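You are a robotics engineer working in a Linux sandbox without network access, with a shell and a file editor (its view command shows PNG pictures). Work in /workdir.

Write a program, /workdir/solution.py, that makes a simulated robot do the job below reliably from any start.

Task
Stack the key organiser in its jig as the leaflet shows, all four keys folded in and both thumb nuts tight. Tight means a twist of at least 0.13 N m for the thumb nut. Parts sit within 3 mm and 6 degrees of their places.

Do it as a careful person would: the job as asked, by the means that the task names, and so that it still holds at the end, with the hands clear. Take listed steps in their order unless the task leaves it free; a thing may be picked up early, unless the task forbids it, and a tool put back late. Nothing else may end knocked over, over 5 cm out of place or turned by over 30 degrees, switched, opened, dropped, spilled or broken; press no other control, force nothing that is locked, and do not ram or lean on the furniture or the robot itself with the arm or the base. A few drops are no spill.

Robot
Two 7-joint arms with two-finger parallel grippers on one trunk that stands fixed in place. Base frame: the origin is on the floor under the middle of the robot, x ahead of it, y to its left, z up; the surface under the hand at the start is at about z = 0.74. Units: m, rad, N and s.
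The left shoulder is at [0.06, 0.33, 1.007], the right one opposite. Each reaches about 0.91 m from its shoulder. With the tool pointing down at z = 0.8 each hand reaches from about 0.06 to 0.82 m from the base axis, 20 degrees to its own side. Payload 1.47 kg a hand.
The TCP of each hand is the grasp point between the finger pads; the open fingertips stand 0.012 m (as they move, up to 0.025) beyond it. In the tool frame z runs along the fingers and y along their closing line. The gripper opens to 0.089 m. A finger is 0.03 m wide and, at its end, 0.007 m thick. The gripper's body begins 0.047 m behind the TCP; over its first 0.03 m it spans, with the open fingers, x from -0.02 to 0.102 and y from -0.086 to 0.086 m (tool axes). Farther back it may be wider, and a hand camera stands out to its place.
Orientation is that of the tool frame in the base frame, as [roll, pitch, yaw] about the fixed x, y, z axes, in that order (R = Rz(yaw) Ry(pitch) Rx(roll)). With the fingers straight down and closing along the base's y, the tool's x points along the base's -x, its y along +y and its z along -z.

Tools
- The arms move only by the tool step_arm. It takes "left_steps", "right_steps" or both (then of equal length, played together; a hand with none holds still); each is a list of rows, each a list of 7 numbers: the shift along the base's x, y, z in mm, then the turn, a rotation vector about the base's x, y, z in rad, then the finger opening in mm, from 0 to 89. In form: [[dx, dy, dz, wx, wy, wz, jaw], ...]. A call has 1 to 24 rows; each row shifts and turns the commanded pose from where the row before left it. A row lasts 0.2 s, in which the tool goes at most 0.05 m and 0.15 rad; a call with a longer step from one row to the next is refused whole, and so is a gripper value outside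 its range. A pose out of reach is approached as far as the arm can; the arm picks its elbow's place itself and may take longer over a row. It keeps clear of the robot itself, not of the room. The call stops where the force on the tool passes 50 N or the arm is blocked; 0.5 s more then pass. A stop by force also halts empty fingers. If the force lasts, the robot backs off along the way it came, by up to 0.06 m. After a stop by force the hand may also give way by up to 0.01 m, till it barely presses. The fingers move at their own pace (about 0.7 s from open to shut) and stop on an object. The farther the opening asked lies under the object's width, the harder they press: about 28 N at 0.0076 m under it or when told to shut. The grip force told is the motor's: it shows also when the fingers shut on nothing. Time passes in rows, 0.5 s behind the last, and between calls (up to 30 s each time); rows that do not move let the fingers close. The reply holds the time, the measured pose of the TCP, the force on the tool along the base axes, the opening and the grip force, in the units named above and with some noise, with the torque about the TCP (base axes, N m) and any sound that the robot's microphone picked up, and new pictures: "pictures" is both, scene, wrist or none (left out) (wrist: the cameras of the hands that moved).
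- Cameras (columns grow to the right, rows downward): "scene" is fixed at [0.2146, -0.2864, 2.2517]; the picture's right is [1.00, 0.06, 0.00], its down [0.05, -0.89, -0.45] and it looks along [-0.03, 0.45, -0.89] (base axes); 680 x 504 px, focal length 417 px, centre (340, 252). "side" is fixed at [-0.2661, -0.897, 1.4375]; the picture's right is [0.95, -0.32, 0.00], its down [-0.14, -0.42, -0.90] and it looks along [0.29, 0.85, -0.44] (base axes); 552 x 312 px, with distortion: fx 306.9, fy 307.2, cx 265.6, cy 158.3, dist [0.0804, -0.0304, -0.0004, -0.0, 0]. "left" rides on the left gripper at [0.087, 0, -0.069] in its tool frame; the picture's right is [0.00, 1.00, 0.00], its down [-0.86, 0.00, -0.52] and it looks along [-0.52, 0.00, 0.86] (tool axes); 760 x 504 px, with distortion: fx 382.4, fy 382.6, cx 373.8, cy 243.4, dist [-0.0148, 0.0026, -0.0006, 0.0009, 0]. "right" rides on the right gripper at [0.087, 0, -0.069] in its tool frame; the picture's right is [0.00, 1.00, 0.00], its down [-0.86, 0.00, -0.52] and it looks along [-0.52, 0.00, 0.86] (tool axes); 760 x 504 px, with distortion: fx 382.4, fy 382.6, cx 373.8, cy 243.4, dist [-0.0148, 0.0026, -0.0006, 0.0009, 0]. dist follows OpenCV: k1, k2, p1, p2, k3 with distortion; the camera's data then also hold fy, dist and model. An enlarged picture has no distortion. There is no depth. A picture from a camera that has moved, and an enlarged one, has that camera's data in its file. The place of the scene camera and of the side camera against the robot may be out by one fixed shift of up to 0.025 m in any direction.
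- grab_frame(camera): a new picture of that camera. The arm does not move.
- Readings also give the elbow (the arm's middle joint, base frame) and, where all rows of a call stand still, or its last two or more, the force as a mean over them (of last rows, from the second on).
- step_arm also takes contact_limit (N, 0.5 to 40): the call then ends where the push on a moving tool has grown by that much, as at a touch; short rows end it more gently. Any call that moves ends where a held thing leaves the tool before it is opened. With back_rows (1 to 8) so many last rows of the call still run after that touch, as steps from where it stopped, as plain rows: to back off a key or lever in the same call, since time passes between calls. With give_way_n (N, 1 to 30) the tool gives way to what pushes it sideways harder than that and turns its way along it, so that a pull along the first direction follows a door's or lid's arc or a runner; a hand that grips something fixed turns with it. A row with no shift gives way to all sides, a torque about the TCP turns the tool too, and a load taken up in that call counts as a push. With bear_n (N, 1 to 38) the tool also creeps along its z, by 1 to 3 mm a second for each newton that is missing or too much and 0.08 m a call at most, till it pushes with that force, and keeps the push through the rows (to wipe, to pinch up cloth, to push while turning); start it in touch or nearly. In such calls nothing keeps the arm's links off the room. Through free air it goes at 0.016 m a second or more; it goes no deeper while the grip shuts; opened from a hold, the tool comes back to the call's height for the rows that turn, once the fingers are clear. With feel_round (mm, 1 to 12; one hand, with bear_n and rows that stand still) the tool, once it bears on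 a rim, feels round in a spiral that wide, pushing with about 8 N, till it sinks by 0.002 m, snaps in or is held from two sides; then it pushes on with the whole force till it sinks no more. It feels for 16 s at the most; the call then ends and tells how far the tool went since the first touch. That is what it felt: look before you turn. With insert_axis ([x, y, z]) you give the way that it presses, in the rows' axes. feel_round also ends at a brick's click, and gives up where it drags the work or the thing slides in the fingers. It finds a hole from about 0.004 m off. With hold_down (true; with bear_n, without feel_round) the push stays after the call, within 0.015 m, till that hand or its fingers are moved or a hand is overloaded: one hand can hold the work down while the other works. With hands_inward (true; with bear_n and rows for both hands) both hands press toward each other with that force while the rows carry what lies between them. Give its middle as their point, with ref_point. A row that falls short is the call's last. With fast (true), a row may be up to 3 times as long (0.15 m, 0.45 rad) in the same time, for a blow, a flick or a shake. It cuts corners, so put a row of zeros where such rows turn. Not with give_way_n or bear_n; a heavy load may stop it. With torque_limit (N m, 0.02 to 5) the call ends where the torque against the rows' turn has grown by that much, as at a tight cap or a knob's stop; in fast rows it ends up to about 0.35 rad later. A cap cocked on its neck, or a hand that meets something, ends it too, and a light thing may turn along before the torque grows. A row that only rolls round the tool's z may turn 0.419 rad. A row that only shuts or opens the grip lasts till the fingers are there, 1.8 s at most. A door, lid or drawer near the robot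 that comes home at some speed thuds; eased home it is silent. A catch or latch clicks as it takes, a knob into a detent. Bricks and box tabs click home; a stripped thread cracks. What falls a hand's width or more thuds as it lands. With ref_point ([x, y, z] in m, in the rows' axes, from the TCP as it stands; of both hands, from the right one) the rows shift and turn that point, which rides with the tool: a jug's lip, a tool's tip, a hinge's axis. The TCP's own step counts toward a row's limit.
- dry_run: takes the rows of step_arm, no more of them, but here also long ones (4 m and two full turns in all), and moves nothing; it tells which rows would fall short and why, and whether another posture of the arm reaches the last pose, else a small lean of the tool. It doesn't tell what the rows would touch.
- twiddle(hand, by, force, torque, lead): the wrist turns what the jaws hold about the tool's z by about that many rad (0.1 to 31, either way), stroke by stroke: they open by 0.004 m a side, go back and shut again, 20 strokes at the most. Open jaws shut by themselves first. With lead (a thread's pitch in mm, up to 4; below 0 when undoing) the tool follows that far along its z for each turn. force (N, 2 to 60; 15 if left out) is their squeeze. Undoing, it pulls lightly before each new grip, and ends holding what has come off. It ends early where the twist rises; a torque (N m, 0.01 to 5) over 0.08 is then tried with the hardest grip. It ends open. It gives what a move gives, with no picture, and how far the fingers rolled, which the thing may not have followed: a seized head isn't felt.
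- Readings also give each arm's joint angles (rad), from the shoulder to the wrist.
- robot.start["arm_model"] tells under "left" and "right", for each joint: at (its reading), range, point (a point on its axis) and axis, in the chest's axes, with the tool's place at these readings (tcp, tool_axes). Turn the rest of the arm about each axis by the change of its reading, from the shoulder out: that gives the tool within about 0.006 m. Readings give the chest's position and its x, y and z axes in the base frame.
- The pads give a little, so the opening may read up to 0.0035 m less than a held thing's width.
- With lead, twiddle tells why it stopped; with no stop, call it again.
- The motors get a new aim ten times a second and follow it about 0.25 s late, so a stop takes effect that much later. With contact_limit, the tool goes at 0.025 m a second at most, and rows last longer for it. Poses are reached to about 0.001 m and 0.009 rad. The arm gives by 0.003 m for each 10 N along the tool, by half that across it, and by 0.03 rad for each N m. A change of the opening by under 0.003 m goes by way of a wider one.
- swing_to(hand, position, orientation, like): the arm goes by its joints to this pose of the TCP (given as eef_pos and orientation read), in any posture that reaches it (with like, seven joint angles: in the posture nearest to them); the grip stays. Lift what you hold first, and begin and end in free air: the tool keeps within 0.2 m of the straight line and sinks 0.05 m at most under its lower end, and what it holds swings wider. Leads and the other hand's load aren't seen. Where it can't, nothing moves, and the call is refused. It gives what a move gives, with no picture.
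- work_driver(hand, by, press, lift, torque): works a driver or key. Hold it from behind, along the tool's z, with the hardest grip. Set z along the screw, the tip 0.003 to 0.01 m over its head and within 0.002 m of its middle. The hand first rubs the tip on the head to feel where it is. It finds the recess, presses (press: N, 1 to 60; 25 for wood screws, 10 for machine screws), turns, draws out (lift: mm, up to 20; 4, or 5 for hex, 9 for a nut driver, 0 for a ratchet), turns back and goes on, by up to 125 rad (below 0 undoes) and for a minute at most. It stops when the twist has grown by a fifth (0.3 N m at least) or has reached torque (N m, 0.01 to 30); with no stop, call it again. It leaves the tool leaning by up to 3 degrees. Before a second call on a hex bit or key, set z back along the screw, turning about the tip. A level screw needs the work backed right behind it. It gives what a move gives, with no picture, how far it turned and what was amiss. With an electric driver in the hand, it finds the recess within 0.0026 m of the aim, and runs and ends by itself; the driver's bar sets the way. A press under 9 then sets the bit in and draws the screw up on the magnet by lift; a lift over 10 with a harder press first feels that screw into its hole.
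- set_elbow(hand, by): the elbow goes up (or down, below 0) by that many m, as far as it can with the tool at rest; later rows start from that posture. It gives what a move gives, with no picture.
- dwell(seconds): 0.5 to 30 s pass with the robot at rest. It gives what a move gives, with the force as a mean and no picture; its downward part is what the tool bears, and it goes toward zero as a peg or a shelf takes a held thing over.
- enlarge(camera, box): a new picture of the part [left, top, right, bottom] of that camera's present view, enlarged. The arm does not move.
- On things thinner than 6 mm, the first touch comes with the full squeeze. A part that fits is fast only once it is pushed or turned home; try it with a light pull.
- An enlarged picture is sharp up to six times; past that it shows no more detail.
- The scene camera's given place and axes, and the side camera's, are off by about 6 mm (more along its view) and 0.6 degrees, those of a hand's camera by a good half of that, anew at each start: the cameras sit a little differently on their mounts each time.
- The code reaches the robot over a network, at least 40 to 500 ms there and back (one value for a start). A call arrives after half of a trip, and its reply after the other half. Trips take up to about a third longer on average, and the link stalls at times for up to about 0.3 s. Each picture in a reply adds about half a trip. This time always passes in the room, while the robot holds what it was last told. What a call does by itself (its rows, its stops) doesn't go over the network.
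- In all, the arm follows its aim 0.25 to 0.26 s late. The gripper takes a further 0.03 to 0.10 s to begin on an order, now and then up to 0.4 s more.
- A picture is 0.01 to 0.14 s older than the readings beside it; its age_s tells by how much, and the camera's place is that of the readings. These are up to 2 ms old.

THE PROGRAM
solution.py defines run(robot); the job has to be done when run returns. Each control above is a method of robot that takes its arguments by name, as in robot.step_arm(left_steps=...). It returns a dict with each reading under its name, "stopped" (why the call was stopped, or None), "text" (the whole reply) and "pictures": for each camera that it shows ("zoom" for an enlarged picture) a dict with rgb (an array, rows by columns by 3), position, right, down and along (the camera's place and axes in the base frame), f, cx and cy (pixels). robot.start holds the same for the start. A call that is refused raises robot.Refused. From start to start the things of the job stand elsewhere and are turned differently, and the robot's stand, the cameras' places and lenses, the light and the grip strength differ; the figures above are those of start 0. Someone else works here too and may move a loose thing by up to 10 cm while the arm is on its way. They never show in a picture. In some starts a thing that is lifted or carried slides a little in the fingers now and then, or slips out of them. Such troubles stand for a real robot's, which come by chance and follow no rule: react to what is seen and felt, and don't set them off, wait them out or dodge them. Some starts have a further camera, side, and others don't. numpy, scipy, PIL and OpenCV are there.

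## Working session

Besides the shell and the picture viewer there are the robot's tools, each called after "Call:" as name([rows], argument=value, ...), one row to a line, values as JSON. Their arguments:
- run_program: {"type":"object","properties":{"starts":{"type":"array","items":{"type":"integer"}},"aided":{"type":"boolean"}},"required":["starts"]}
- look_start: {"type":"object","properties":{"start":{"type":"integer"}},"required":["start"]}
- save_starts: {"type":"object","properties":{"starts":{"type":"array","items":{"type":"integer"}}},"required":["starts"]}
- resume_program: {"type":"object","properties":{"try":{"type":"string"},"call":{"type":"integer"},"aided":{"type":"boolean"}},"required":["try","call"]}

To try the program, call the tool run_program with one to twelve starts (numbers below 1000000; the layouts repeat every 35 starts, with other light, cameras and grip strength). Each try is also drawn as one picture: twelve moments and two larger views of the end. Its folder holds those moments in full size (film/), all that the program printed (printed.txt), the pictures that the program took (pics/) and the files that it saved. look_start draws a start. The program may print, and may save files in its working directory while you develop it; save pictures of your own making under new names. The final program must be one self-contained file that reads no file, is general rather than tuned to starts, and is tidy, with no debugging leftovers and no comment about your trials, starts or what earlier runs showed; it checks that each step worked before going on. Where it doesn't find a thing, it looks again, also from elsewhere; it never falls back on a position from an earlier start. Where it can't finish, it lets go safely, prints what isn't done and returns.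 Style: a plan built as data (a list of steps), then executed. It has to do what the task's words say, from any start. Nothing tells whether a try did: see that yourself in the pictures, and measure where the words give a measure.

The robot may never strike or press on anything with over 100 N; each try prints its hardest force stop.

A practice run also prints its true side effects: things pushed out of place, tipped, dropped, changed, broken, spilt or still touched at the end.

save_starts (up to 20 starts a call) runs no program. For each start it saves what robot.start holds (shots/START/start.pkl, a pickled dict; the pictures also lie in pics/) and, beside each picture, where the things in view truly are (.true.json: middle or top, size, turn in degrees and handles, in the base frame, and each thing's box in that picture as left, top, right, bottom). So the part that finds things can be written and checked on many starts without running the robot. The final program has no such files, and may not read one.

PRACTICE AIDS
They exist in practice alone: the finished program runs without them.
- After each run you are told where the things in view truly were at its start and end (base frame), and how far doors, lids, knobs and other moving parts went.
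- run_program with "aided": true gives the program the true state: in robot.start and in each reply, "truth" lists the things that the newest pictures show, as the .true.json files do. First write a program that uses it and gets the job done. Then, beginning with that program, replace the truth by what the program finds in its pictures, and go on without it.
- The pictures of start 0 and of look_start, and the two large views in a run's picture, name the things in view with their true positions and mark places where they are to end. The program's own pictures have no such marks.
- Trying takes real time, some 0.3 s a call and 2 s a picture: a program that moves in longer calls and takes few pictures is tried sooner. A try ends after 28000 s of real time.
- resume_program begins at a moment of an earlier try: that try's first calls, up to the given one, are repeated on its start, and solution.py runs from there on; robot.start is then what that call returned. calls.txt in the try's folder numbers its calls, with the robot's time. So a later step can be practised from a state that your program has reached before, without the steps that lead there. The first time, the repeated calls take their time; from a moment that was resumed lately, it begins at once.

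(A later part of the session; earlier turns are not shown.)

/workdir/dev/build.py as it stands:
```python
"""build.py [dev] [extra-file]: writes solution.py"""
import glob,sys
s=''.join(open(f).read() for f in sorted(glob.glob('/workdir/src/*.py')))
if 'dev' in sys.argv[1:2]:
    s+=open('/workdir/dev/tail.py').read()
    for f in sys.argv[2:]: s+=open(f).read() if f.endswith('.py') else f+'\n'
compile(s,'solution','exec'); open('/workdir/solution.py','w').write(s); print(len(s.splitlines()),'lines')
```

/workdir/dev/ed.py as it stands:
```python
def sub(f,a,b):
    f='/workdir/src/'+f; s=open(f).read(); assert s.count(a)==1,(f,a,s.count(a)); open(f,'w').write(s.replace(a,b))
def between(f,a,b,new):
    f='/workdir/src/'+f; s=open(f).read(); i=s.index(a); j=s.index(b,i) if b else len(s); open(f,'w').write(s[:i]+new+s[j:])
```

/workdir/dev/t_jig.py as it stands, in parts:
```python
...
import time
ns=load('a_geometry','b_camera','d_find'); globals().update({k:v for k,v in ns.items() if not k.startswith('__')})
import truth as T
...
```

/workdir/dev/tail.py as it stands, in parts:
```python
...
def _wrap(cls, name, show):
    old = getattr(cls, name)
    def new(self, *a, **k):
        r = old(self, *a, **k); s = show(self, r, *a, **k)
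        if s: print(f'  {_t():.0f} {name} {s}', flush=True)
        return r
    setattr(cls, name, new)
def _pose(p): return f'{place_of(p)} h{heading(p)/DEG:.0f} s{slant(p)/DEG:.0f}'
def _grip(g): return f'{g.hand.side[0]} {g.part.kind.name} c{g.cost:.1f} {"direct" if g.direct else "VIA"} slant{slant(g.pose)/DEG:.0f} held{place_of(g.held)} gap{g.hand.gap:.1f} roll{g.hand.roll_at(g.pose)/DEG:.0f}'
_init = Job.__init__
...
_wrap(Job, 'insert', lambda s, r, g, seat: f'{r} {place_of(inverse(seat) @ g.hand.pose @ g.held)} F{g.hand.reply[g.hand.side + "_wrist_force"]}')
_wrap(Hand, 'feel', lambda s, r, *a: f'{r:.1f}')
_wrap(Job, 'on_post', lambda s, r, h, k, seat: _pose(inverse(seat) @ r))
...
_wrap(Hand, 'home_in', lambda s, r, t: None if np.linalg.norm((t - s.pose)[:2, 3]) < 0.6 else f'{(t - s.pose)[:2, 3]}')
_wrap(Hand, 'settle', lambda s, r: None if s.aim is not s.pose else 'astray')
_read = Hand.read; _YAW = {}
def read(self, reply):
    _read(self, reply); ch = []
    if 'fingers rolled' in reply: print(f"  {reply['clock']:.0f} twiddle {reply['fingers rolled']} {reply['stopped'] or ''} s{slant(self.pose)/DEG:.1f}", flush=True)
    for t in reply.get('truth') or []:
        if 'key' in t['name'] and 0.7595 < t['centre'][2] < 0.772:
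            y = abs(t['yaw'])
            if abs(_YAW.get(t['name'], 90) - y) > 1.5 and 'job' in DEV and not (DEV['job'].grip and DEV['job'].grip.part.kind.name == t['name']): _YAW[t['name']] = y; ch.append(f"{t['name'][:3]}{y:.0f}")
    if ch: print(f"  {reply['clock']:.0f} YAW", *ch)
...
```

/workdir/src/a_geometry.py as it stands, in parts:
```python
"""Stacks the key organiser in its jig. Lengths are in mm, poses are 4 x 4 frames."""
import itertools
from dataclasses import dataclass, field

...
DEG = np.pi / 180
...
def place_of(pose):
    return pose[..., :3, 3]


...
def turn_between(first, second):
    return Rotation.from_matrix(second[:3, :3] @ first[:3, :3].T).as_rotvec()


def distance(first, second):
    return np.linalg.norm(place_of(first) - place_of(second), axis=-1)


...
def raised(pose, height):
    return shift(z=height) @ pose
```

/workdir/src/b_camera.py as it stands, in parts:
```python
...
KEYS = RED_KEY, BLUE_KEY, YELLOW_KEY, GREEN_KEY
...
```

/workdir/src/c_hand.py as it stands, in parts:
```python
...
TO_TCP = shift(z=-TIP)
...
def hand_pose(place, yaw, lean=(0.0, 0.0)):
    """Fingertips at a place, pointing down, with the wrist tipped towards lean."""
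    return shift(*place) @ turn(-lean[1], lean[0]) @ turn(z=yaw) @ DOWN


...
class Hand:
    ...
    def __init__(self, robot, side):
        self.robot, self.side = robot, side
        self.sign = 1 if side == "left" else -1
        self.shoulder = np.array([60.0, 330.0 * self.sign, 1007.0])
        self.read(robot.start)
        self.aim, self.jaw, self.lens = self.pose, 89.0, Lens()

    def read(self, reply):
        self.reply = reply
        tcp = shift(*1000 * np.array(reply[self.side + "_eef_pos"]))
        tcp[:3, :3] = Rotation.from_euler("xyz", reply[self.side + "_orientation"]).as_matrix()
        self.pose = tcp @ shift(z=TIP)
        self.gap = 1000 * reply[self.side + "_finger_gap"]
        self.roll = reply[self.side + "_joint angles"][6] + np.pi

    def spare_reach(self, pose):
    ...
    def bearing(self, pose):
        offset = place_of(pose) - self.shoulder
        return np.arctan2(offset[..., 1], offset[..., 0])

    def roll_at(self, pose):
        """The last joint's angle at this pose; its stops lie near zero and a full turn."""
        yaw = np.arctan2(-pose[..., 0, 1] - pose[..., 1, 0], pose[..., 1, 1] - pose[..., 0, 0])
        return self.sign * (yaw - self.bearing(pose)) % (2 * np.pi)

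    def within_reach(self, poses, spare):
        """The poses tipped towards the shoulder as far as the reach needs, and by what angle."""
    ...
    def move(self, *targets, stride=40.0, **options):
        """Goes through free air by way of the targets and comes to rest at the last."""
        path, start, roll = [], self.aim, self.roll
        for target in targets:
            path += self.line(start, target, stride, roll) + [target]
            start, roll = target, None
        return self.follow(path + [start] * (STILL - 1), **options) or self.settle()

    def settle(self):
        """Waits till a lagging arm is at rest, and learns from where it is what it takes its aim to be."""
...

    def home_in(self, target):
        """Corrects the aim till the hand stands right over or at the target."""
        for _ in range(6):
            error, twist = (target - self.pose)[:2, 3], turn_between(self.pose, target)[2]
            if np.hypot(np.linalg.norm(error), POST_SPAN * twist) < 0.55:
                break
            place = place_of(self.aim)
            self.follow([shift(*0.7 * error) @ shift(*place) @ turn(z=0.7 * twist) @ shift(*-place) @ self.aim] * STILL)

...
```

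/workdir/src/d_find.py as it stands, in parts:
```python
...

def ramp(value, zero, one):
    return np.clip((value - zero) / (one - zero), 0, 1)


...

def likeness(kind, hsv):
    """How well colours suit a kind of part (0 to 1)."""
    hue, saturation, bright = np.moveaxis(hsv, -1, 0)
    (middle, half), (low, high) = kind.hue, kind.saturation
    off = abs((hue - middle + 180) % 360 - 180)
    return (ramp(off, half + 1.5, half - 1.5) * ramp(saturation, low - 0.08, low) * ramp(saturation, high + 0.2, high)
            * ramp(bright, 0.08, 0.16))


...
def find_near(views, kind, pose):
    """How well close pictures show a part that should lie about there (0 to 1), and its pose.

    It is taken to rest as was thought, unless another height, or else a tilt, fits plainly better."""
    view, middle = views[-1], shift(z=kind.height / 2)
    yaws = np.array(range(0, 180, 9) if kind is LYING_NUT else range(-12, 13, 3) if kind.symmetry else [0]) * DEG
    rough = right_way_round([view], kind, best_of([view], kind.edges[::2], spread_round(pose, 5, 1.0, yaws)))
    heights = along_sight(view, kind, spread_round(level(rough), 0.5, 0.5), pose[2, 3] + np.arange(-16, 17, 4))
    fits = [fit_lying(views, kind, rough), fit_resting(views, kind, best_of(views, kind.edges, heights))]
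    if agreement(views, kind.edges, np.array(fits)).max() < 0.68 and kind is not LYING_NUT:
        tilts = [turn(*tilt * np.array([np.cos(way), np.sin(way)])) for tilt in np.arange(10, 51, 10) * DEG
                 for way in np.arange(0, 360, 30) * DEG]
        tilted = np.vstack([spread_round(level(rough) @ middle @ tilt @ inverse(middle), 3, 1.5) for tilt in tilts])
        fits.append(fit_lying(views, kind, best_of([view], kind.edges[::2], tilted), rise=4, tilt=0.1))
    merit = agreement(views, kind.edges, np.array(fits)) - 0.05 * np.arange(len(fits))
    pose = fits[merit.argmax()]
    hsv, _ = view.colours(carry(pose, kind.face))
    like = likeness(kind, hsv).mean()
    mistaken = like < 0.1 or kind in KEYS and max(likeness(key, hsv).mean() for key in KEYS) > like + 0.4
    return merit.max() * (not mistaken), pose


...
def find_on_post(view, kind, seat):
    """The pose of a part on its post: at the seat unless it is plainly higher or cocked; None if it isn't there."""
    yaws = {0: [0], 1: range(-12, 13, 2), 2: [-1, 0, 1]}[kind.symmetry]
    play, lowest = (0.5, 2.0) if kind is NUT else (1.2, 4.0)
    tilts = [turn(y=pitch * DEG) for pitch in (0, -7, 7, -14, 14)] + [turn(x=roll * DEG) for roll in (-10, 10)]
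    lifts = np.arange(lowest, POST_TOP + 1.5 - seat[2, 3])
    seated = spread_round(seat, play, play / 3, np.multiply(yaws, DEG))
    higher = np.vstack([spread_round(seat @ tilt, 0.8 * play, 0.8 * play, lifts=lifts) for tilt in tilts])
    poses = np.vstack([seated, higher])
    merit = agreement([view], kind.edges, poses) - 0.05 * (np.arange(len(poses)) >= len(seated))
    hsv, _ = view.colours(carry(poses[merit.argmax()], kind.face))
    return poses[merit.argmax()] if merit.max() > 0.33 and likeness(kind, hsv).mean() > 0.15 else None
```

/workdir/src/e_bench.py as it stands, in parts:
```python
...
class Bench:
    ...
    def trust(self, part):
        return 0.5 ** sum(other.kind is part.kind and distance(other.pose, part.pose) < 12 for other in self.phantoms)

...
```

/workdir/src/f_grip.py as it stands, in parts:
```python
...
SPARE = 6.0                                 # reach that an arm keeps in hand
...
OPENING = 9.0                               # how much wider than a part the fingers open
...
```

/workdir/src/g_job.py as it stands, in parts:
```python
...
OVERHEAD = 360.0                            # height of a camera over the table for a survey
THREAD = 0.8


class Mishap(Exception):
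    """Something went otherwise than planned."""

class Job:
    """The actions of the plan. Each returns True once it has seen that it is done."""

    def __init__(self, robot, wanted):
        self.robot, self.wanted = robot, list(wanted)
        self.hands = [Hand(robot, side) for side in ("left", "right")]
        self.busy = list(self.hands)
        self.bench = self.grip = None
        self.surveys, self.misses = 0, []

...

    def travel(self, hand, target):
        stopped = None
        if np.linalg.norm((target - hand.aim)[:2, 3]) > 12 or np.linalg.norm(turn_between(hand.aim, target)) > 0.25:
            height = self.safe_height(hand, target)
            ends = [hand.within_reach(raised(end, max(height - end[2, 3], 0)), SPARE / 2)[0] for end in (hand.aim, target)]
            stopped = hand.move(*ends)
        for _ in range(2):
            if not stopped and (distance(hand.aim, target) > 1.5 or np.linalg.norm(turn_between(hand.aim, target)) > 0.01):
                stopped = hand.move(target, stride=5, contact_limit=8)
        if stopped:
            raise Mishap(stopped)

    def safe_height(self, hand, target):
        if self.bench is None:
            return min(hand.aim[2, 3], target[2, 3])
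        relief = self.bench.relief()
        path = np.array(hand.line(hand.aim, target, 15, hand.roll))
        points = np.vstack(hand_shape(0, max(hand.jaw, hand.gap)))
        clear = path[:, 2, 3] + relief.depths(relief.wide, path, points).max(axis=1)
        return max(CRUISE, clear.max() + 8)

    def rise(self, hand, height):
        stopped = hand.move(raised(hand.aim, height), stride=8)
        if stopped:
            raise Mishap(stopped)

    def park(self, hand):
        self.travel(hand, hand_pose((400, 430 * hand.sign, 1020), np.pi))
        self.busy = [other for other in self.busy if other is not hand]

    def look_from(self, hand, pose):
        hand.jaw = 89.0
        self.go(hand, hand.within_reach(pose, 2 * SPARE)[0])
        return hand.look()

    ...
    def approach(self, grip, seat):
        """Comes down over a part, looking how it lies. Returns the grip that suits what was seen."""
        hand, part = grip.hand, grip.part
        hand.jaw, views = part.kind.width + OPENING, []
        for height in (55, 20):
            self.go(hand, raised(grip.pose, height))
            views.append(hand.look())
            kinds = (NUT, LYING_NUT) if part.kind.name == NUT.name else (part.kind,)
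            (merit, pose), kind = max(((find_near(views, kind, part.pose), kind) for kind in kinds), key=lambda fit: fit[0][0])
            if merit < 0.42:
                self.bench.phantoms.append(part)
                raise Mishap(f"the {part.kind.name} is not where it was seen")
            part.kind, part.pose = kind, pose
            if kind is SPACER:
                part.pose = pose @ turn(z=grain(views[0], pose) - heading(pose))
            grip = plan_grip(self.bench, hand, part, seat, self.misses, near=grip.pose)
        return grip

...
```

```bash
cd /workdir; cat runs/023_start113/printed.txt | cut -c1-170
```

```text
start left [ 0.89 -0.13 -0.38  2.11 -0.05  1.16 -2.61]
start right [ 2.   -0.67 -1.55  1.78 -0.68  1.42 -2.56]
    r [ 521. -320.  986.] j [ 1.61 -0.5  -1.35  1.95 -0.5   1.33 -1.91] err 1.5 
    r [ 464. -370. 1003.] j [ 1.07 -0.5  -0.97  2.11 -0.41  1.35 -0.96] err 2.5 
    r [ 406. -422. 1019.] j [ 0.66 -0.58 -0.71  2.2  -0.37  1.42 -0.04] err 2.5 
    r [ 399. -429. 1021.] j [ 0.61 -0.59 -0.69  2.21 -0.36  1.42  0.07] err 1.9 
    r [ 399. -429. 1021.] j [ 0.61 -0.59 -0.69  2.21 -0.36  1.42  0.07] err 1.9 
0 l [ 574.  147. 1025.] j [ 0.53 -0.13 -0.09  2.13 -0.45  0.71  0.83] elbow [0.0755, 0.3247, 1.3042] err 2.1
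1 l [666. 216. 974.] j [ 0.41  0.12 -0.2   2.04 -0.2   0.45  0.37] elbow [0.1444, 0.3048, 1.2939] err 2.7
2 l [663.  77. 976.] j [ 0.65  0.25 -0.21  1.83 -0.33  0.6   0.69] elbow [0.1634, 0.2652, 1.2777] err 1.8
3 l [731.  17. 824.] j [ 0.34  1.05  0.21  0.82 -0.2   1.16 -1.06] elbow [0.3203, 0.224, 1.1082] err 1.7
4 l [733.  16. 825.] j [ 0.54  1.08 -0.26  0.76  0.24  1.19  1.93] elbow [0.3093, 0.1953, 1.0968] err 2.0
    r [ 543. -239.  995.] j [ 0.81 -0.22 -0.56  2.17 -0.24  0.89  0.38] err 2.6 
    r [663. -82. 976.] j [ 0.86  0.27 -0.45  1.83 -0.21  0.58  0.6 ] err 2.2 
    r [663. -82. 976.] j [ 0.86  0.27 -0.45  1.83 -0.21  0.58  0.6 ] err 1.9 
5 r [663. -84. 976.] j [ 0.86  0.27 -0.45  1.83 -0.21  0.58  0.6 ] elbow [0.1562, -0.2496, 1.2778] err 1.9
    r [ 662. -243.  977.] j [ 0.65  0.09 -0.5   2.06 -0.1   0.47  0.25] err 1.9 
    r [ 662. -243.  977.] j [ 0.65  0.09 -0.5   2.06 -0.1   0.47  0.25] err 1.9 
    r [ 662. -243.  977.] j [ 0.65  0.09 -0.5   2.06 -0.1   0.47  0.25] err 1.9 
6 r [ 664. -244.  977.] j [ 0.65  0.09 -0.5   2.06 -0.1   0.47  0.25] elbow [0.1343, -0.3063, 1.2936] err 1.9
    r [ 690. -141.  918.] j [ 0.78  0.43 -0.52  1.76  0.18  0.64  0.84] err 1.6 
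    r [726.  -6. 836.] j [ 0.71  0.99 -0.49  1.    0.44  1.05  1.75] err 3.2 
    r [731.  12. 824.] j [ 0.67  1.11 -0.48  0.78  0.46  1.15  1.89] err 1.5 
    r [731.  12. 824.] j [ 0.67  1.11 -0.48  0.79  0.46  1.15  1.89] err 1.6 
7 r [730.  14. 824.] j [ 0.67  1.11 -0.48  0.79  0.46  1.15  1.89] elbow [0.2996, -0.1742, 1.0928] err 1.6
    r [731.  14. 825.] j [ 0.62  1.09 -0.35  0.8   0.34  1.13  1.11] err 1.4 
    r [731.  14. 826.] j [ 0.55  1.06 -0.17  0.81  0.17  1.1   0.07] err 1.9 
    r [732.  15. 825.] j [ 0.5   1.07 -0.06  0.78  0.06  1.11 -0.98] err 2.2 
    r [733.  16. 826.] j [ 0.49  1.08 -0.04  0.77  0.04  1.12 -1.11] err 2.6 
    r [733.  15. 825.] j [ 0.49  1.08 -0.04  0.77  0.04  1.12 -1.11] err 2.5 
8 r [732.  15. 823.] j [ 0.49  1.08 -0.04  0.77  0.04  1.12 -1.11] elbow [0.311, -0.2002, 1.1022] err 2.5
    r [ 596. -167.  904.] j [ 0.44  0.26 -0.17  1.87  0.09  0.92 -0.71] err 5.3 
    r [ 424. -401. 1004.] j [ 0.24 -0.41 -0.37  2.24 -0.14  1.28 -0.17] err 3.6 
    r [ 401. -432. 1019.] j [ 0.18 -0.46 -0.38  2.23 -0.17  1.34 -0.13] err 3.1 
    r [ 401. -432. 1018.] j [ 0.18 -0.46 -0.38  2.23 -0.17  1.34 -0.13] err 3.0 
9 l [636. 182. 815.] j [ 0.52  0.56 -0.34  1.68  0.26  0.93 -1.38] elbow [0.2406, 0.2486, 1.2287] err 2.2
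10 l [635. 180. 815.] j [ 0.53  0.56 -0.34  1.68  0.27  0.93 -1.36] elbow [0.2427, 0.2449, 1.2262] err 0.5
  99 settle astray
11 l [731.  59. 815.] j [ 0.45  1.14 -0.22  0.66  0.24  1.33 -1.27] elbow [0.3252, 0.2147, 1.0848] err 1.4
12 l [732.  61. 815.] j [ 0.45  1.14 -0.23  0.67  0.25  1.32 -1.26] elbow [0.3252, 0.2147, 1.0848] err 0.8
  112 settle astray
13 l [726. 200. 816.] j [ 0.58  1.24 -0.82  0.66  0.42  1.52  1.84] elbow [0.3245, 0.2047, 1.0709] err 1.1
14 l [726. 201. 815.] j [ 0.58  1.24 -0.82  0.66  0.42  1.52  1.84] elbow [0.3245, 0.2047, 1.0709] err 1.2
15 l [730. -37. 815.] j [ 0.43  1.19 -0.09  0.64  0.46  1.18 -1.32] elbow [0.3255, 0.214, 1.0676] err 1.3
16 l [731. -38. 815.] j [ 0.43  1.17 -0.09  0.67  0.46  1.16 -1.34] elbow [0.3222, 0.2154, 1.0722] err 1.2
  131 settle astray
    r [ 527. -303.  927.] j [ 0.4   0.01 -0.39  2.08  0.12  1.05 -0.77] err 2.5 
    r [ 671. -157.  816.] j [ 0.31  0.65 -0.14  1.51  0.35  0.96 -1.57] err 2.1 
    r [ 671. -157.  817.] j [ 0.31  0.65 -0.14  1.52  0.35  0.96 -1.57] err 2.4 
    r [ 671. -157.  817.] j [ 0.31  0.65 -0.14  1.52  0.35  0.96 -1.57] err 2.4 
17 r [ 673. -158.  815.] j [ 0.31  0.65 -0.14  1.52  0.35  0.96 -1.57] elbow [0.2693, -0.2701, 1.2093] err 2.4
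    r [ 673. -157.  816.] j [ 0.31  0.66 -0.13  1.5   0.35  0.96 -1.59] err 0.9 
18 r [ 673. -157.  815.] j [ 0.31  0.66 -0.13  1.5   0.35  0.96 -1.59] elbow [0.2753, -0.2679, 1.2074] err 0.9
    r [709. -26. 816.] j [ 0.58  0.87 -0.28  1.19  0.37  0.95 -0.73] err 1.4 
    r [732.  62. 818.] j [ 0.65  1.19 -0.36  0.65  0.36  1.11 -0.1 ] err 3.7 
    r [732.  63. 817.] j [ 0.65  1.2  -0.36  0.63  0.36  1.11 -0.09] err 2.6 
    r [732.  63. 818.] j [ 0.65  1.2  -0.36  0.63  0.36  1.11 -0.09] err 3.6 
  149 settle astray
    r [731.  59. 815.] j [ 0.65  1.18 -0.36  0.67  0.36  1.11 -0.1 ] err 1.7 
    r [730.  59. 815.] j [ 0.65  1.18 -0.36  0.67  0.36  1.11 -0.1 ] err 1.6 
19 r [731.  61. 815.] j [ 0.65  1.18 -0.36  0.67  0.36  1.11 -0.1 ] elbow [0.302, -0.1703, 1.0733] err 1.6
20 r [730.  59. 815.] j [ 0.65  1.18 -0.36  0.67  0.36  1.11 -0.1 ] elbow [0.302, -0.1703, 1.0733] err 1.0
    r [ 697. -123.  814.] j [ 0.48  0.75 -0.27  1.39  0.32  0.94 -1.1 ] err 2.0 
    r [ 682. -215.  814.] j [ 0.3   0.67 -0.2   1.49  0.27  0.98 -1.58] err 3.0 
    r [ 682. -214.  814.] j [ 0.3   0.67 -0.2   1.49  0.27  0.98 -1.58] err 3.1 
  159 settle astray
    r [ 679. -218.  816.] j [ 0.3   0.66 -0.2   1.51  0.27  0.98 -1.58] err 1.7 
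    r [ 679. -218.  816.] j [ 0.3   0.66 -0.2   1.51  0.27  0.98 -1.58] err 1.7 
21 r [ 680. -216.  815.] j [ 0.3   0.66 -0.2   1.51  0.27  0.98 -1.58] elbow [0.2763, -0.2733, 1.2066] err 1.7
    r [ 675. -219.  815.] j [ 0.3   0.65 -0.2   1.52  0.26  0.98 -1.59] err 2.0 
    r [ 675. -219.  814.] j [ 0.3   0.65 -0.2   1.52  0.26  0.98 -1.59] err 1.9 
22 r [ 676. -218.  815.] j [ 0.3   0.65 -0.2   1.52  0.26  0.98 -1.59] elbow [0.2688, -0.2752, 1.2105] err 1.9
    r [723. -56. 815.] j [ 0.55  0.98 -0.32  0.98  0.33  1.13 -0.58] err 0.4 
    r [731. -28. 816.] j [ 0.55  1.1  -0.33  0.76  0.34  1.22 -0.39] err 1.6 
    r [731. -28. 816.] j [ 0.55  1.1  -0.33  0.76  0.34  1.22 -0.39] err 1.2 
23 r [730. -29. 815.] j [ 0.55  1.1  -0.33  0.76  0.34  1.22 -0.39] elbow [0.3106, -0.2, 1.0963] err 1.2
24 r [730. -29. 815.] j [ 0.55  1.1  -0.33  0.76  0.34  1.22 -0.39] elbow [0.3106, -0.2, 1.0963] err 2.0
    r [729. -15. 817.] j [ 0.61  1.09 -0.42  0.81  0.43  1.19  0.39] err 3.1 
    r [728.   5. 820.] j [ 0.7   1.13 -0.59  0.79  0.59  1.19  1.44] err 5.4 
    r [728.  13. 823.] j [ 0.72  1.14 -0.63  0.78  0.63  1.19  1.84] err 3.8 
    r [728.  13. 823.] j [ 0.72  1.14 -0.63  0.78  0.63  1.19  1.84] err 3.8 
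  176 settle astray
    r [729.  16. 826.] j [ 0.71  1.15 -0.63  0.75  0.62  1.2   1.85] err 0.5 
25 r [729.  16. 826.] j [ 0.71  1.15 -0.63  0.75  0.62  1.2   1.85] elbow [0.2959, -0.1691, 1.0866] err 0.5
    r [ 597. -159.  904.] j [ 1.01  0.36 -0.8   1.83  0.35  0.98  1.01] err 3.8 
    r [ 419. -400. 1007.] j [ 0.87 -0.64 -0.82  2.22 -0.45  1.4   0.33] err 2.7 
    r [ 398. -430. 1024.] j [ 0.83 -0.71 -0.81  2.19 -0.49  1.5   0.2 ] err 4.3 
    r [ 397. -431. 1024.] j [ 0.82 -0.71 -0.81  2.19 -0.49  1.5   0.2 ] err 4.8 
  186 settle astray
    r [ 401. -430. 1019.] j [ 0.83 -0.7  -0.82  2.2  -0.49  1.48  0.19] err 1.2 
26 l [589. 174. 815.] j [ 0.59  0.43 -0.35  1.89  0.23  0.85 -1.31] elbow [0.2088, 0.2526, 1.2541] err 2.6
27 l [590. 174. 815.] j [ 0.59  0.43 -0.35  1.89  0.23  0.85 -1.31] elbow [0.2088, 0.2526, 1.2541] err 2.5
28 l [730.  59. 815.] j [ 0.45  1.15 -0.22  0.63  0.24  1.34 -1.26] elbow [0.3251, 0.2175, 1.0799] err 2.3
29 l [729.  60. 815.] j [ 0.45  1.12 -0.22  0.69  0.24  1.31 -1.25] elbow [0.3212, 0.2145, 1.0893] err 1.1
30 l [681. 184. 815.] j [ 0.86  1.06 -0.93  1.17  0.49  1.33  1.77] elbow [0.2686, 0.1521, 1.1275] err 1.9
31 l [682. 183. 815.] j [ 0.85  1.06 -0.93  1.15  0.49  1.33  1.77] elbow [0.2691, 0.1538, 1.1212] err 1.1
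32 l [731. -25. 815.] j [ 0.42  1.15 -0.08  0.69  0.4   1.17 -1.3 ] elbow [0.3232, 0.2153, 1.0783] err 1.4
    r [ 509. -248.  930.] j [ 1.61 -0.23 -1.38  2.12 -0.21  1.07 -0.34] err 4.9 
    r [646.  -1. 810.] j [ 3.06 -1.08 -2.13  1.2  -0.83  1.25 -0.71] err 5.8 
    r [646.  -1. 810.] j [ 3.07 -1.08 -2.13  1.2  -0.84  1.25 -0.71] err 5.7 
    r [646.  -1. 810.] j [ 3.07 -1.08 -2.13  1.2  -0.84  1.25 -0.71] err 5.7 
  236 settle astray
    r [643.  -3. 816.] j [ 3.05 -1.06 -2.12  1.24 -0.84  1.24 -0.69] err 1.3 
33 r [643.  -3. 815.] j [ 3.05 -1.06 -2.12  1.24 -0.84  1.24 -0.69] elbow [0.3348, -0.3113, 1.1291] err 1.3
    r [642.  -3. 816.] j [ 3.04 -1.06 -2.12  1.24 -0.84  1.24 -0.7 ] err 1.2 
34 r [641.  -3. 815.] j [ 3.04 -1.06 -2.12  1.24 -0.84  1.24 -0.7 ] elbow [0.332, -0.3136, 1.1296] err 1.2
    r [702. -24. 815.] j [ 3.06 -1.43 -1.61  0.9  -1.39  1.54 -0.75] err 1.0 
35 r [701. -24. 815.] j [ 3.06 -1.43 -1.61  0.9  -1.39  1.54 -0.75] elbow [0.3553, -0.3032, 1.0471] err 1.0
    r [717. -34. 814.] j [ 3.06 -1.44 -1.61  0.85 -1.39  1.52 -0.86] err 1.1 
36 r [717. -34. 815.] j [ 3.06 -1.44 -1.61  0.85 -1.39  1.52 -0.86] elbow [0.3543, -0.3007, 1.0434] err 1.1
    r [ 583. -202.  904.] j [ 2.26 -1.29 -1.36  1.78 -1.24  1.64  0.02] err 2.8 
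    r [ 397. -433. 1026.] j [ 1.4  -1.27 -0.87  2.12 -0.91  1.94  0.62] err 6.9 
    r [ 397. -433. 1026.] j [ 1.4  -1.26 -0.87  2.12 -0.91  1.94  0.62] err 7.0 
    r [ 397. -433. 1026.] j [ 1.4  -1.26 -0.87  2.12 -0.91  1.94  0.62] err 6.9 
  250 settle astray
    r [ 401. -428. 1017.] j [ 1.41 -1.26 -0.9   2.13 -0.91  1.93  0.62] err 3.5 
    r [ 401. -428. 1017.] j [ 1.41 -1.26 -0.9   2.13 -0.91  1.93  0.62] err 3.5 
  253 settle astray
    r [ 400. -429. 1020.] j [ 1.4  -1.27 -0.89  2.13 -0.91  1.92  0.63] err 0.7 
parked [ 1.4  -1.27 -0.89  2.13 -0.91  1.92  0.63]
clock: 256.7
left_eef_pos: [0.4004, 0.4308, 1.0469]
left_orientation: [-3.14, -0.002, 0.0]
left_wrist_force: [-0.6, -0.4, 0.2]
left_wrist_torque: [-0.03, 0.01, -0.01]
left_finger_gap: 0.089
left_gripper_force: 0.0
left_joint angles: [0.323, -0.49, -0.487, 2.217, -0.229, 1.37, -0.068]
left_elbow: [-0.0223, 0.383, 1.2856]
right_eef_pos: [0.4005, -0.4293, 1.0444]
right_orientation: [3.141, 0.004, 0.003]
right_wrist_force: [1.2, -0.8, -0.5]
right_wrist_torque: [-0.03, 0.0, 0.02]
right_finger_gap: 0.0888
right_gripper_force: 0.1
right_joint angles: [-0.234, -0.421, -0.04, 2.227, -0.017, 1.339, -0.271]
right_elbow: [-0.0108, -0.3133, 1.2946]
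chest position: [0.0001, 0.0003, 1.0069]
chest axes: [[1.0, 0.0, -0.0001], [0.0, 1.0, 0.0], [0.0001, 0.0, 1.0]] 2.6999999999999886
    r [ 540. -257.  931.] j [-0.03  0.03  0.17  2.05  0.02  1.02 -0.17] err 2.1 
    r [731. -28. 815.] j [ 0.31  1.07  0.24  0.8  -0.2   1.18 -0.21] err 0.7 
    r [732. -27. 817.] j [ 0.32  1.08  0.23  0.79 -0.2   1.18 -0.21] err 2.9 
    r [732. -27. 816.] j [ 0.32  1.08  0.23  0.79 -0.2   1.18 -0.21] err 2.7 
[ 0.32  1.08  0.23  0.79 -0.2   1.18 -0.21]
```

```bash
cd /workdir/dev; rm -rf src_v3; cp -r ../src src_v3; cat ed.py; python3 - <<'E'
from ed import *
sub('c_hand','''        self.roll = reply[self.side + "_joint angles"][6] + np.pi
''','''        joints = reply[self.side + "_joint angles"]
        self.twist, self.roll = abs(joints[2]), joints[6] + np.pi          # of the upper arm, and of the hand
''')
sub('c_hand','''    def home_in(self, target):''','''    def unwind(self):
        """Swings the elbow back on top; a twisted arm runs into the stop of its first joint."""
        tcp = self.aim @ TO_TCP
        posture = [-self.sign * float(self.bearing(tcp)), 0, 0, 2, 0, 1, float(self.roll_at(self.aim)) - np.pi]
        with contextlib.suppress(self.robot.Refused):
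            self.read(self.robot.swing_to(hand=self.side, position=(place_of(tcp) / 1000).tolist(), like=posture,
                                          orientation=Rotation.from_matrix(tcp[:3, :3]).as_euler("xyz").tolist()))
            self.settle()

    def home_in(self, target):''')
sub('c_hand','''        self.read(robot.start)
''','''        self.rest = hand_pose((400, 430 * self.sign, 1020), np.pi)
        self.read(robot.start)
''')
sub('a_geometry','import itertools\n','import contextlib\nimport itertools\n')
between('g_job','    def travel(self, hand, target):','    def safe_height(','''    def travel(self, hand, target):
        if np.linalg.norm((target - hand.aim)[:2, 3]) > 12 or np.linalg.norm(turn_between(hand.aim, target)) > 0.25:
            self.cross(hand, target)
            if hand.twist > 1.4:
                self.cross(hand, hand.rest)
                self.cross(hand, target)
        for _ in range(2):
            if distance(hand.aim, target) > 1.5 or np.linalg.norm(turn_between(hand.aim, target)) > 0.01:
                heed(hand.move(target, stride=5, contact_limit=8))
        if target[2, 3] < HIGH and distance(hand.pose, target) > 6:
            raise Mishap(f"the {hand.side} arm falls short")

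    def cross(self, hand, target):
        """Goes to above a pose at a safe height; high up, the arm is set to rights."""
        height = self.safe_height(hand, target)
        heed(hand.move(*[hand.within_reach(raised(end, max(height - end[2, 3], 0)), SPARE / 2)[0] for end in (hand.aim, target)]))
        if target[2, 3] > HIGH and hand.twist > 0.4:
            hand.unwind()

''')
between('g_job','    def rise(self, hand, height):','    def look_from(','''    def rise(self, hand, height):
        heed(hand.move(raised(hand.aim, height), stride=8))

    def park(self, hand):
        self.travel(hand, hand.rest)
        self.busy = [other for other in self.busy if other is not hand]

''')
sub('g_job','''class Job:
''','''def heed(stopped):
    if stopped:
        raise Mishap(stopped)


class Job:
''')
sub('g_job','''THREAD = 0.8
''','''HIGH = 950.0                                # above this, a hand is clear of everything
THREAD = 0.8
''')
sub('d_find','''def likeness(kind, hsv):
    """How well colours suit a kind of part (0 to 1)."""''','''def likeness(kind, hsv, slack=0.0):
    """How well colours suit a kind of part (0 to 1), with some slack in the hue."""''')
sub('d_find','''    off = abs((hue - middle + 180) % 360 - 180)
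''','''    off = abs((hue - middle + 180) % 360 - 180) - slack
''')
sub('d_find','''    like = likeness(kind, hsv).mean()
    mistaken''','''    like = likeness(kind, hsv, SHADE).mean()
    mistaken''')
sub('d_find','likeness(kind, hsv).mean() > 0.15 else','likeness(kind, hsv, SHADE).mean() > 0.15 else')
sub('d_find','''def ramp(value, zero, one):''','''SHADE = 5.0                                 # how far hues change in the shade of a hand, degrees


def ramp(value, zero, one):''')
sub('e_bench','other.kind is part.kind and distance(other.pose, part.pose) < 12','other.kind.name == part.kind.name and distance(other.pose, part.pose) < 12')
E
grep -n "0.05 \* np.arange(len(fits))" ../src/d_find.py; cat t_near.py
```

```text
def sub(f,a,b):
    f='/workdir/src/'+f; s=open(f).read(); assert s.count(a)==1,(f,a,s.count(a)); open(f,'w').write(s.replace(a,b))
def between(f,a,b,new):
    f='/workdir/src/'+f; s=open(f).read(); i=s.index(a); j=s.index(b,i) if b else len(s); open(f,'w').write(s[:i]+new+s[j:])
208:    merit = agreement(views, kind.edges, np.array(fits)) - 0.05 * np.arange(len(fits))
"t_near.py run... : close looks against the truth"
from rp import *
for run in sys.argv[1:]:
    V,J=views(run); out=[]; last=None
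    for i,v in enumerate(V):
        if v.tag not in('pick','approach'): last=None; continue
        k=KIND[v.l['kind']]; E=v.l['expect']; T=[t for t in v.l['truth'] if KIND.get(t['name']) and KIND[t['name']].name==k.name]
        W=[v] if last is None else [last,v]; last=v if last is None else None
        if E[2,3]<757 and slant(E)>0: E=level(E)
        ks=[NUT,LYING_NUT] if k.name=='thumb nut' else [k]; R=[find_near(W,q,E) for q in ks]; j=int(np.argmax([r[0] for r in R])); m,P=R[j]
        s=f"{i}{'LY' if ks[j] is LYING_NUT else k.name[:2]}"+'/'.join('%d'%(100*r[0]) for r in R)
        t=min(T,key=lambda t:distance(tpose(t),E)) if T else None
        if t is None or distance(tpose(t),E)>15: s+=' ABSENT'
        else:
            d=place_of(P@shift(z=ks[j].height/2))-place_of(tpose(t)@shift(z=k.height/2))
            if np.linalg.norm(d)>1.3 or abs(slant(P)/DEG-min(t['tilt'],180-t['tilt']))>3: s+=f" d{d} s{slant(P)/DEG:.0f}/{t['tilt']}"
            if k is SPACER and abs(P[2,3]-756)<1:
                bar=[u for w in V[:i+1] for u in w.l['truth'] or [] if 'top bar' in u['name']][-1]
                s+=f" g{wrap(2*(grain(v,P)-bar['yaw']*DEG))/2/DEG:.0f}"
        out.append(s)
    print(run,' | '.join(out),flush=True)Traceback (most recent call last):
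  File "<stdin>", line 2, in <module>
  File "/workdir/dev/ed.py", line 2, in sub
    f='/workdir/src/'+f; s=open(f).read(); assert s.count(a)==1,(f,a,s.count(a)); open(f,'w').write(s.replace(a,b))
                           ~~~~^^^
FileNotFoundError: [Errno 2] No such file or directory: '/workdir/src/c_hand'
```

```bash
cd /workdir/dev; sed -i "s#f='/workdir/src/'+f;#f='/workdir/src/'+f.removesuffix('.py')+'.py';#" ed.py; python3 - <<'E'
from ed import *
sub('c_hand','''        self.roll = reply[self.side + "_joint angles"][6] + np.pi
''','''        joints = reply[self.side + "_joint angles"]
        self.twist, self.roll = abs(joints[2]), joints[6] + np.pi          # of the upper arm, and of the hand
''')
sub('c_hand','''    def home_in(self, target):''','''    def unwind(self):
        """Swings the elbow back on top; a twisted arm runs into the stop of its first joint."""
        tcp = self.aim @ TO_TCP
        posture = [-self.sign * float(self.bearing(tcp)), 0, 0, 2, 0, 1, float(self.roll_at(self.aim)) - np.pi]
        with contextlib.suppress(self.robot.Refused):
            self.read(self.robot.swing_to(hand=self.side, position=(place_of(tcp) / 1000).tolist(), like=posture,
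                                          orientation=Rotation.from_matrix(tcp[:3, :3]).as_euler("xyz").tolist()))
            self.settle()

    def home_in(self, target):''')
sub('c_hand','''        self.read(robot.start)
''','''        self.rest = hand_pose((400, 430 * self.sign, 1020), np.pi)
        self.read(robot.start)
''')
sub('a_geometry','import itertools\n','import contextlib\nimport itertools\n')
between('g_job','    def travel(self, hand, target):','    def safe_height(','''    def travel(self, hand, target):
        if np.linalg.norm((target - hand.aim)[:2, 3]) > 12 or np.linalg.norm(turn_between(hand.aim, target)) > 0.25:
            self.cross(hand, target)
            if hand.twist > 1.4:
                self.cross(hand, hand.rest)
                self.cross(hand, target)
        for _ in range(2):
            if distance(hand.aim, target) > 1.5 or np.linalg.norm(turn_between(hand.aim, target)) > 0.01:
                heed(hand.move(target, stride=5, contact_limit=8))
        if target[2, 3] < HIGH and distance(hand.pose, target) > 6:
            raise Mishap(f"the {hand.side} arm falls short")

    def cross(self, hand, target):
        """Goes to above a pose at a safe height; high up, the arm is set to rights."""
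        height = self.safe_height(hand, target)
        ends = [hand.within_reach(raised(end, max(height - end[2, 3], 0)), SPARE / 2)[0] for end in (hand.aim, target)]
        heed(hand.move(*ends))
        if target[2, 3] > HIGH and hand.twist > 0.4:
            hand.unwind()

''')
between('g_job','    def rise(self, hand, height):','    def look_from(','''    def rise(self, hand, height):
        heed(hand.move(raised(hand.aim, height), stride=8))

    def park(self, hand):
        self.travel(hand, hand.rest)
        self.busy = [other for other in self.busy if other is not hand]

''')
sub('g_job','''class Job:
''','''def heed(stopped):
    if stopped:
        raise Mishap(stopped)


class Job:
''')
sub('g_job','''THREAD = 0.8
''','''HIGH = 950.0                                # above this, a hand is clear of everything
THREAD = 0.8
''')
sub('d_find','''def likeness(kind, hsv):
    """How well colours suit a kind of part (0 to 1)."""''','''def likeness(kind, hsv, slack=0.0):
    """How well colours suit a kind of part (0 to 1), with some slack in the hue."""''')
sub('d_find','''    off = abs((hue - middle + 180) % 360 - 180)
''','''    off = abs((hue - middle + 180) % 360 - 180) - slack
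''')
sub('d_find','''    like = likeness(kind, hsv).mean()
    mistaken = like < 0.1 or kind in KEYS and max(likeness(key, hsv).mean() for key in KEYS) > like + 0.4''','''    like = likeness(kind, hsv, SHADE).mean()
    mistaken = like < 0.1 or kind in KEYS and max(likeness(key, hsv).mean() for key in KEYS) > like + 0.4''')
sub('d_find','likeness(kind, hsv).mean() > 0.15 else','likeness(kind, hsv, SHADE).mean() > 0.15 else')
sub('d_find','''def ramp(value, zero, one):''','''SHADE = 5.0                                 # how far hues change in the shade of a hand, degrees


def ramp(value, zero, one):''')
sub('e_bench','other.kind is part.kind and distance(other.pose, part.pose) < 12','other.kind.name == part.kind.name and distance(other.pose, part.pose) < 12')
sub('d_find','- 0.05 * np.arange(len(fits))','- np.array([0, 0.09, 0.1])[:len(fits)]')
sub('g_job','''        hand.jaw, views = part.kind.width + OPENING, []
''','''        hand.jaw, views, expected = part.kind.width + OPENING, [], part.pose
''')
sub('g_job','find_near(views, kind, part.pose)','find_near(views, kind, expected)')
s=open('t_near.py').read()
s=s.replace("W=[v] if last is None else [last,v]; last=v if last is None else None","W=[v] if last is None else [last,v]; E=W[0].l['expect']; last=v if last is None else None")
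open('t_near.py','w').write(s)
s=open('tail.py').read()
s=s.replace("_wrap(Hand, 'feel'","_wrap(Hand, 'unwind', lambda s, r: f'{s.side[0]} twist {s.twist:.2f} err {distance(s.pose, s.aim):.1f}')\n_wrap(Hand, 'feel'")
s=s.replace("_wrap(Hand, 'settle', lambda s, r: None if s.aim is not s.pose else 'astray')\n","")
s=s.replace("roll{g.hand.roll_at(g.pose)/DEG:.0f}'","roll{g.hand.roll_at(g.pose)/DEG:.0f} tw{g.hand.twist:.1f}'")
open('tail.py','w').write(s)
E
(python3 t_near.py 022_start113 022_start96 019_start105 019_start96 > /tmp/n1.txt 2>&1 &  python3 t_near.py 022_start111 022_start101 019_start110 019_start113 > /tmp/n2.txt 2>&1; wait; cat /tmp/n1.txt /tmp/n2.txt)
```

```text
022_start113 9re59 | 10re59 | 13bl79 | 14bl77 | 17sp85 g-3 | 18sp84 g-4 | 21sp84 g-4 | 22sp83 g-5 | 26ye62 | 27ye62 | 30gr72 | 31gr71 | 33gr69 | 34gr66 | 38gr68 | 39gr67 | 43gr67 | 44gr67 | 51gr72 | 52gr71 | 57gr70 | 58gr68 | 63gr47 d[-0.   0.2 -8.7] s35/25 | 64gr59 d[ 0.9  0.5 -6.7] s23/25 | 65gr73 | 66gr73
022_start96 9re58 | 10re56 | 13bl78 | 14bl76 | 17sp87 g-3 | 18sp85 g-4 | 21sp86 g-3 | 22sp83 g-5 | 26ye61 | 27ye60 | 30gr70 | 31gr70 | 35to76 | 36to75 | 39th62/46 | 40th61/34 | 45th69/36 | 46th63/35 | 50th84/31 | 51th85/33
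019_start105 9re60 | 10re59 | 13bl69 | 14bl70 | 18bl79 | 19bl76 | 22sp25 ABSENT | 27sp87 g-3 | 28sp86 g-3 | 31sp86 g-3 | 32sp84 g-3 | 35ye63 | 36ye63 | 39gr64 | 40gr65 | 47to74 | 48to74 | 51th77/48 | 52th77/43 | 57th74/39 | 58th77/41
019_start96 9re58 | 10re57 | 13bl77 | 14bl77 | 17sp87 g-3 | 18sp87 g-3 | 23sp87 g-3 | 24sp86 g-4 | 29sp89 g-4 | 30sp88 g-4 | 35sp85 | 36sp76 | 41sp80 | 42sp79 | 47sp81 | 48sp76 | 49sp83 | 50sp83 | 55sp83 | 56sp82
022_start111 9re69 | 10re67 | 13bl81 | 14bl78 | 17sp88 g-2 | 18sp85 g-4 | 21sp86 g-3 | 22sp84 g-4 | 26ye75 | 27ye72 | 30gr73 | 31gr71 | 35to74 | 36to74 | 37to79 | 38to79 | 43to80 | 44to80 | 47th74/47 | 48th74/40 | 52LY53/58 d[ 0.6 -1.  -3. ] s0/90 | 53LY45/57 d[ 0.6 -1.  -3. ] s0/90 | 58th72/20 | 59th22/17 ABSENT | 64th75/36 | 65th77/37
022_start101 8re63 | 9re62 | 12bl71 | 13bl69 | 16sp88 g-3 | 17sp83 g-2 | 20sp87 g-2 | 21sp82 g-3 | 25ye67 | 26ye65 | 29gr69 | 30gr67 | 34to73 | 35to73 | 38th78/46 | 39th79/45 | 43th80/49
019_start110 9re61 | 10re59 | 13bl80 | 14bl78 | 17sp85 g-4 | 18sp84 g-3 | 23sp87 g-3 | 24sp85 g-4 | 27sp87 g-4 | 28sp86 g-6 | 31ye60 | 32ye59 | 35gr71 | 36gr71 | 39to66 | 40to64 | 43th77/46 | 44th80/44 | 48th80/45 | 49th81/44 | 50th75/47 | 51th77/42
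019_start113 9re60 | 10re57 | 13bl79 | 14bl77 | 17sp81 g-3 | 18sp84 g-2 | 21sp84 g-3 | 22sp84 g-4 | 27sp78 g-3 | 28sp79 g-2 | 33sp81 g-3 | 34sp83 g-4
```

```bash
cd /workdir; python3 dev/build.py dev
```

```text
1480 lines
```

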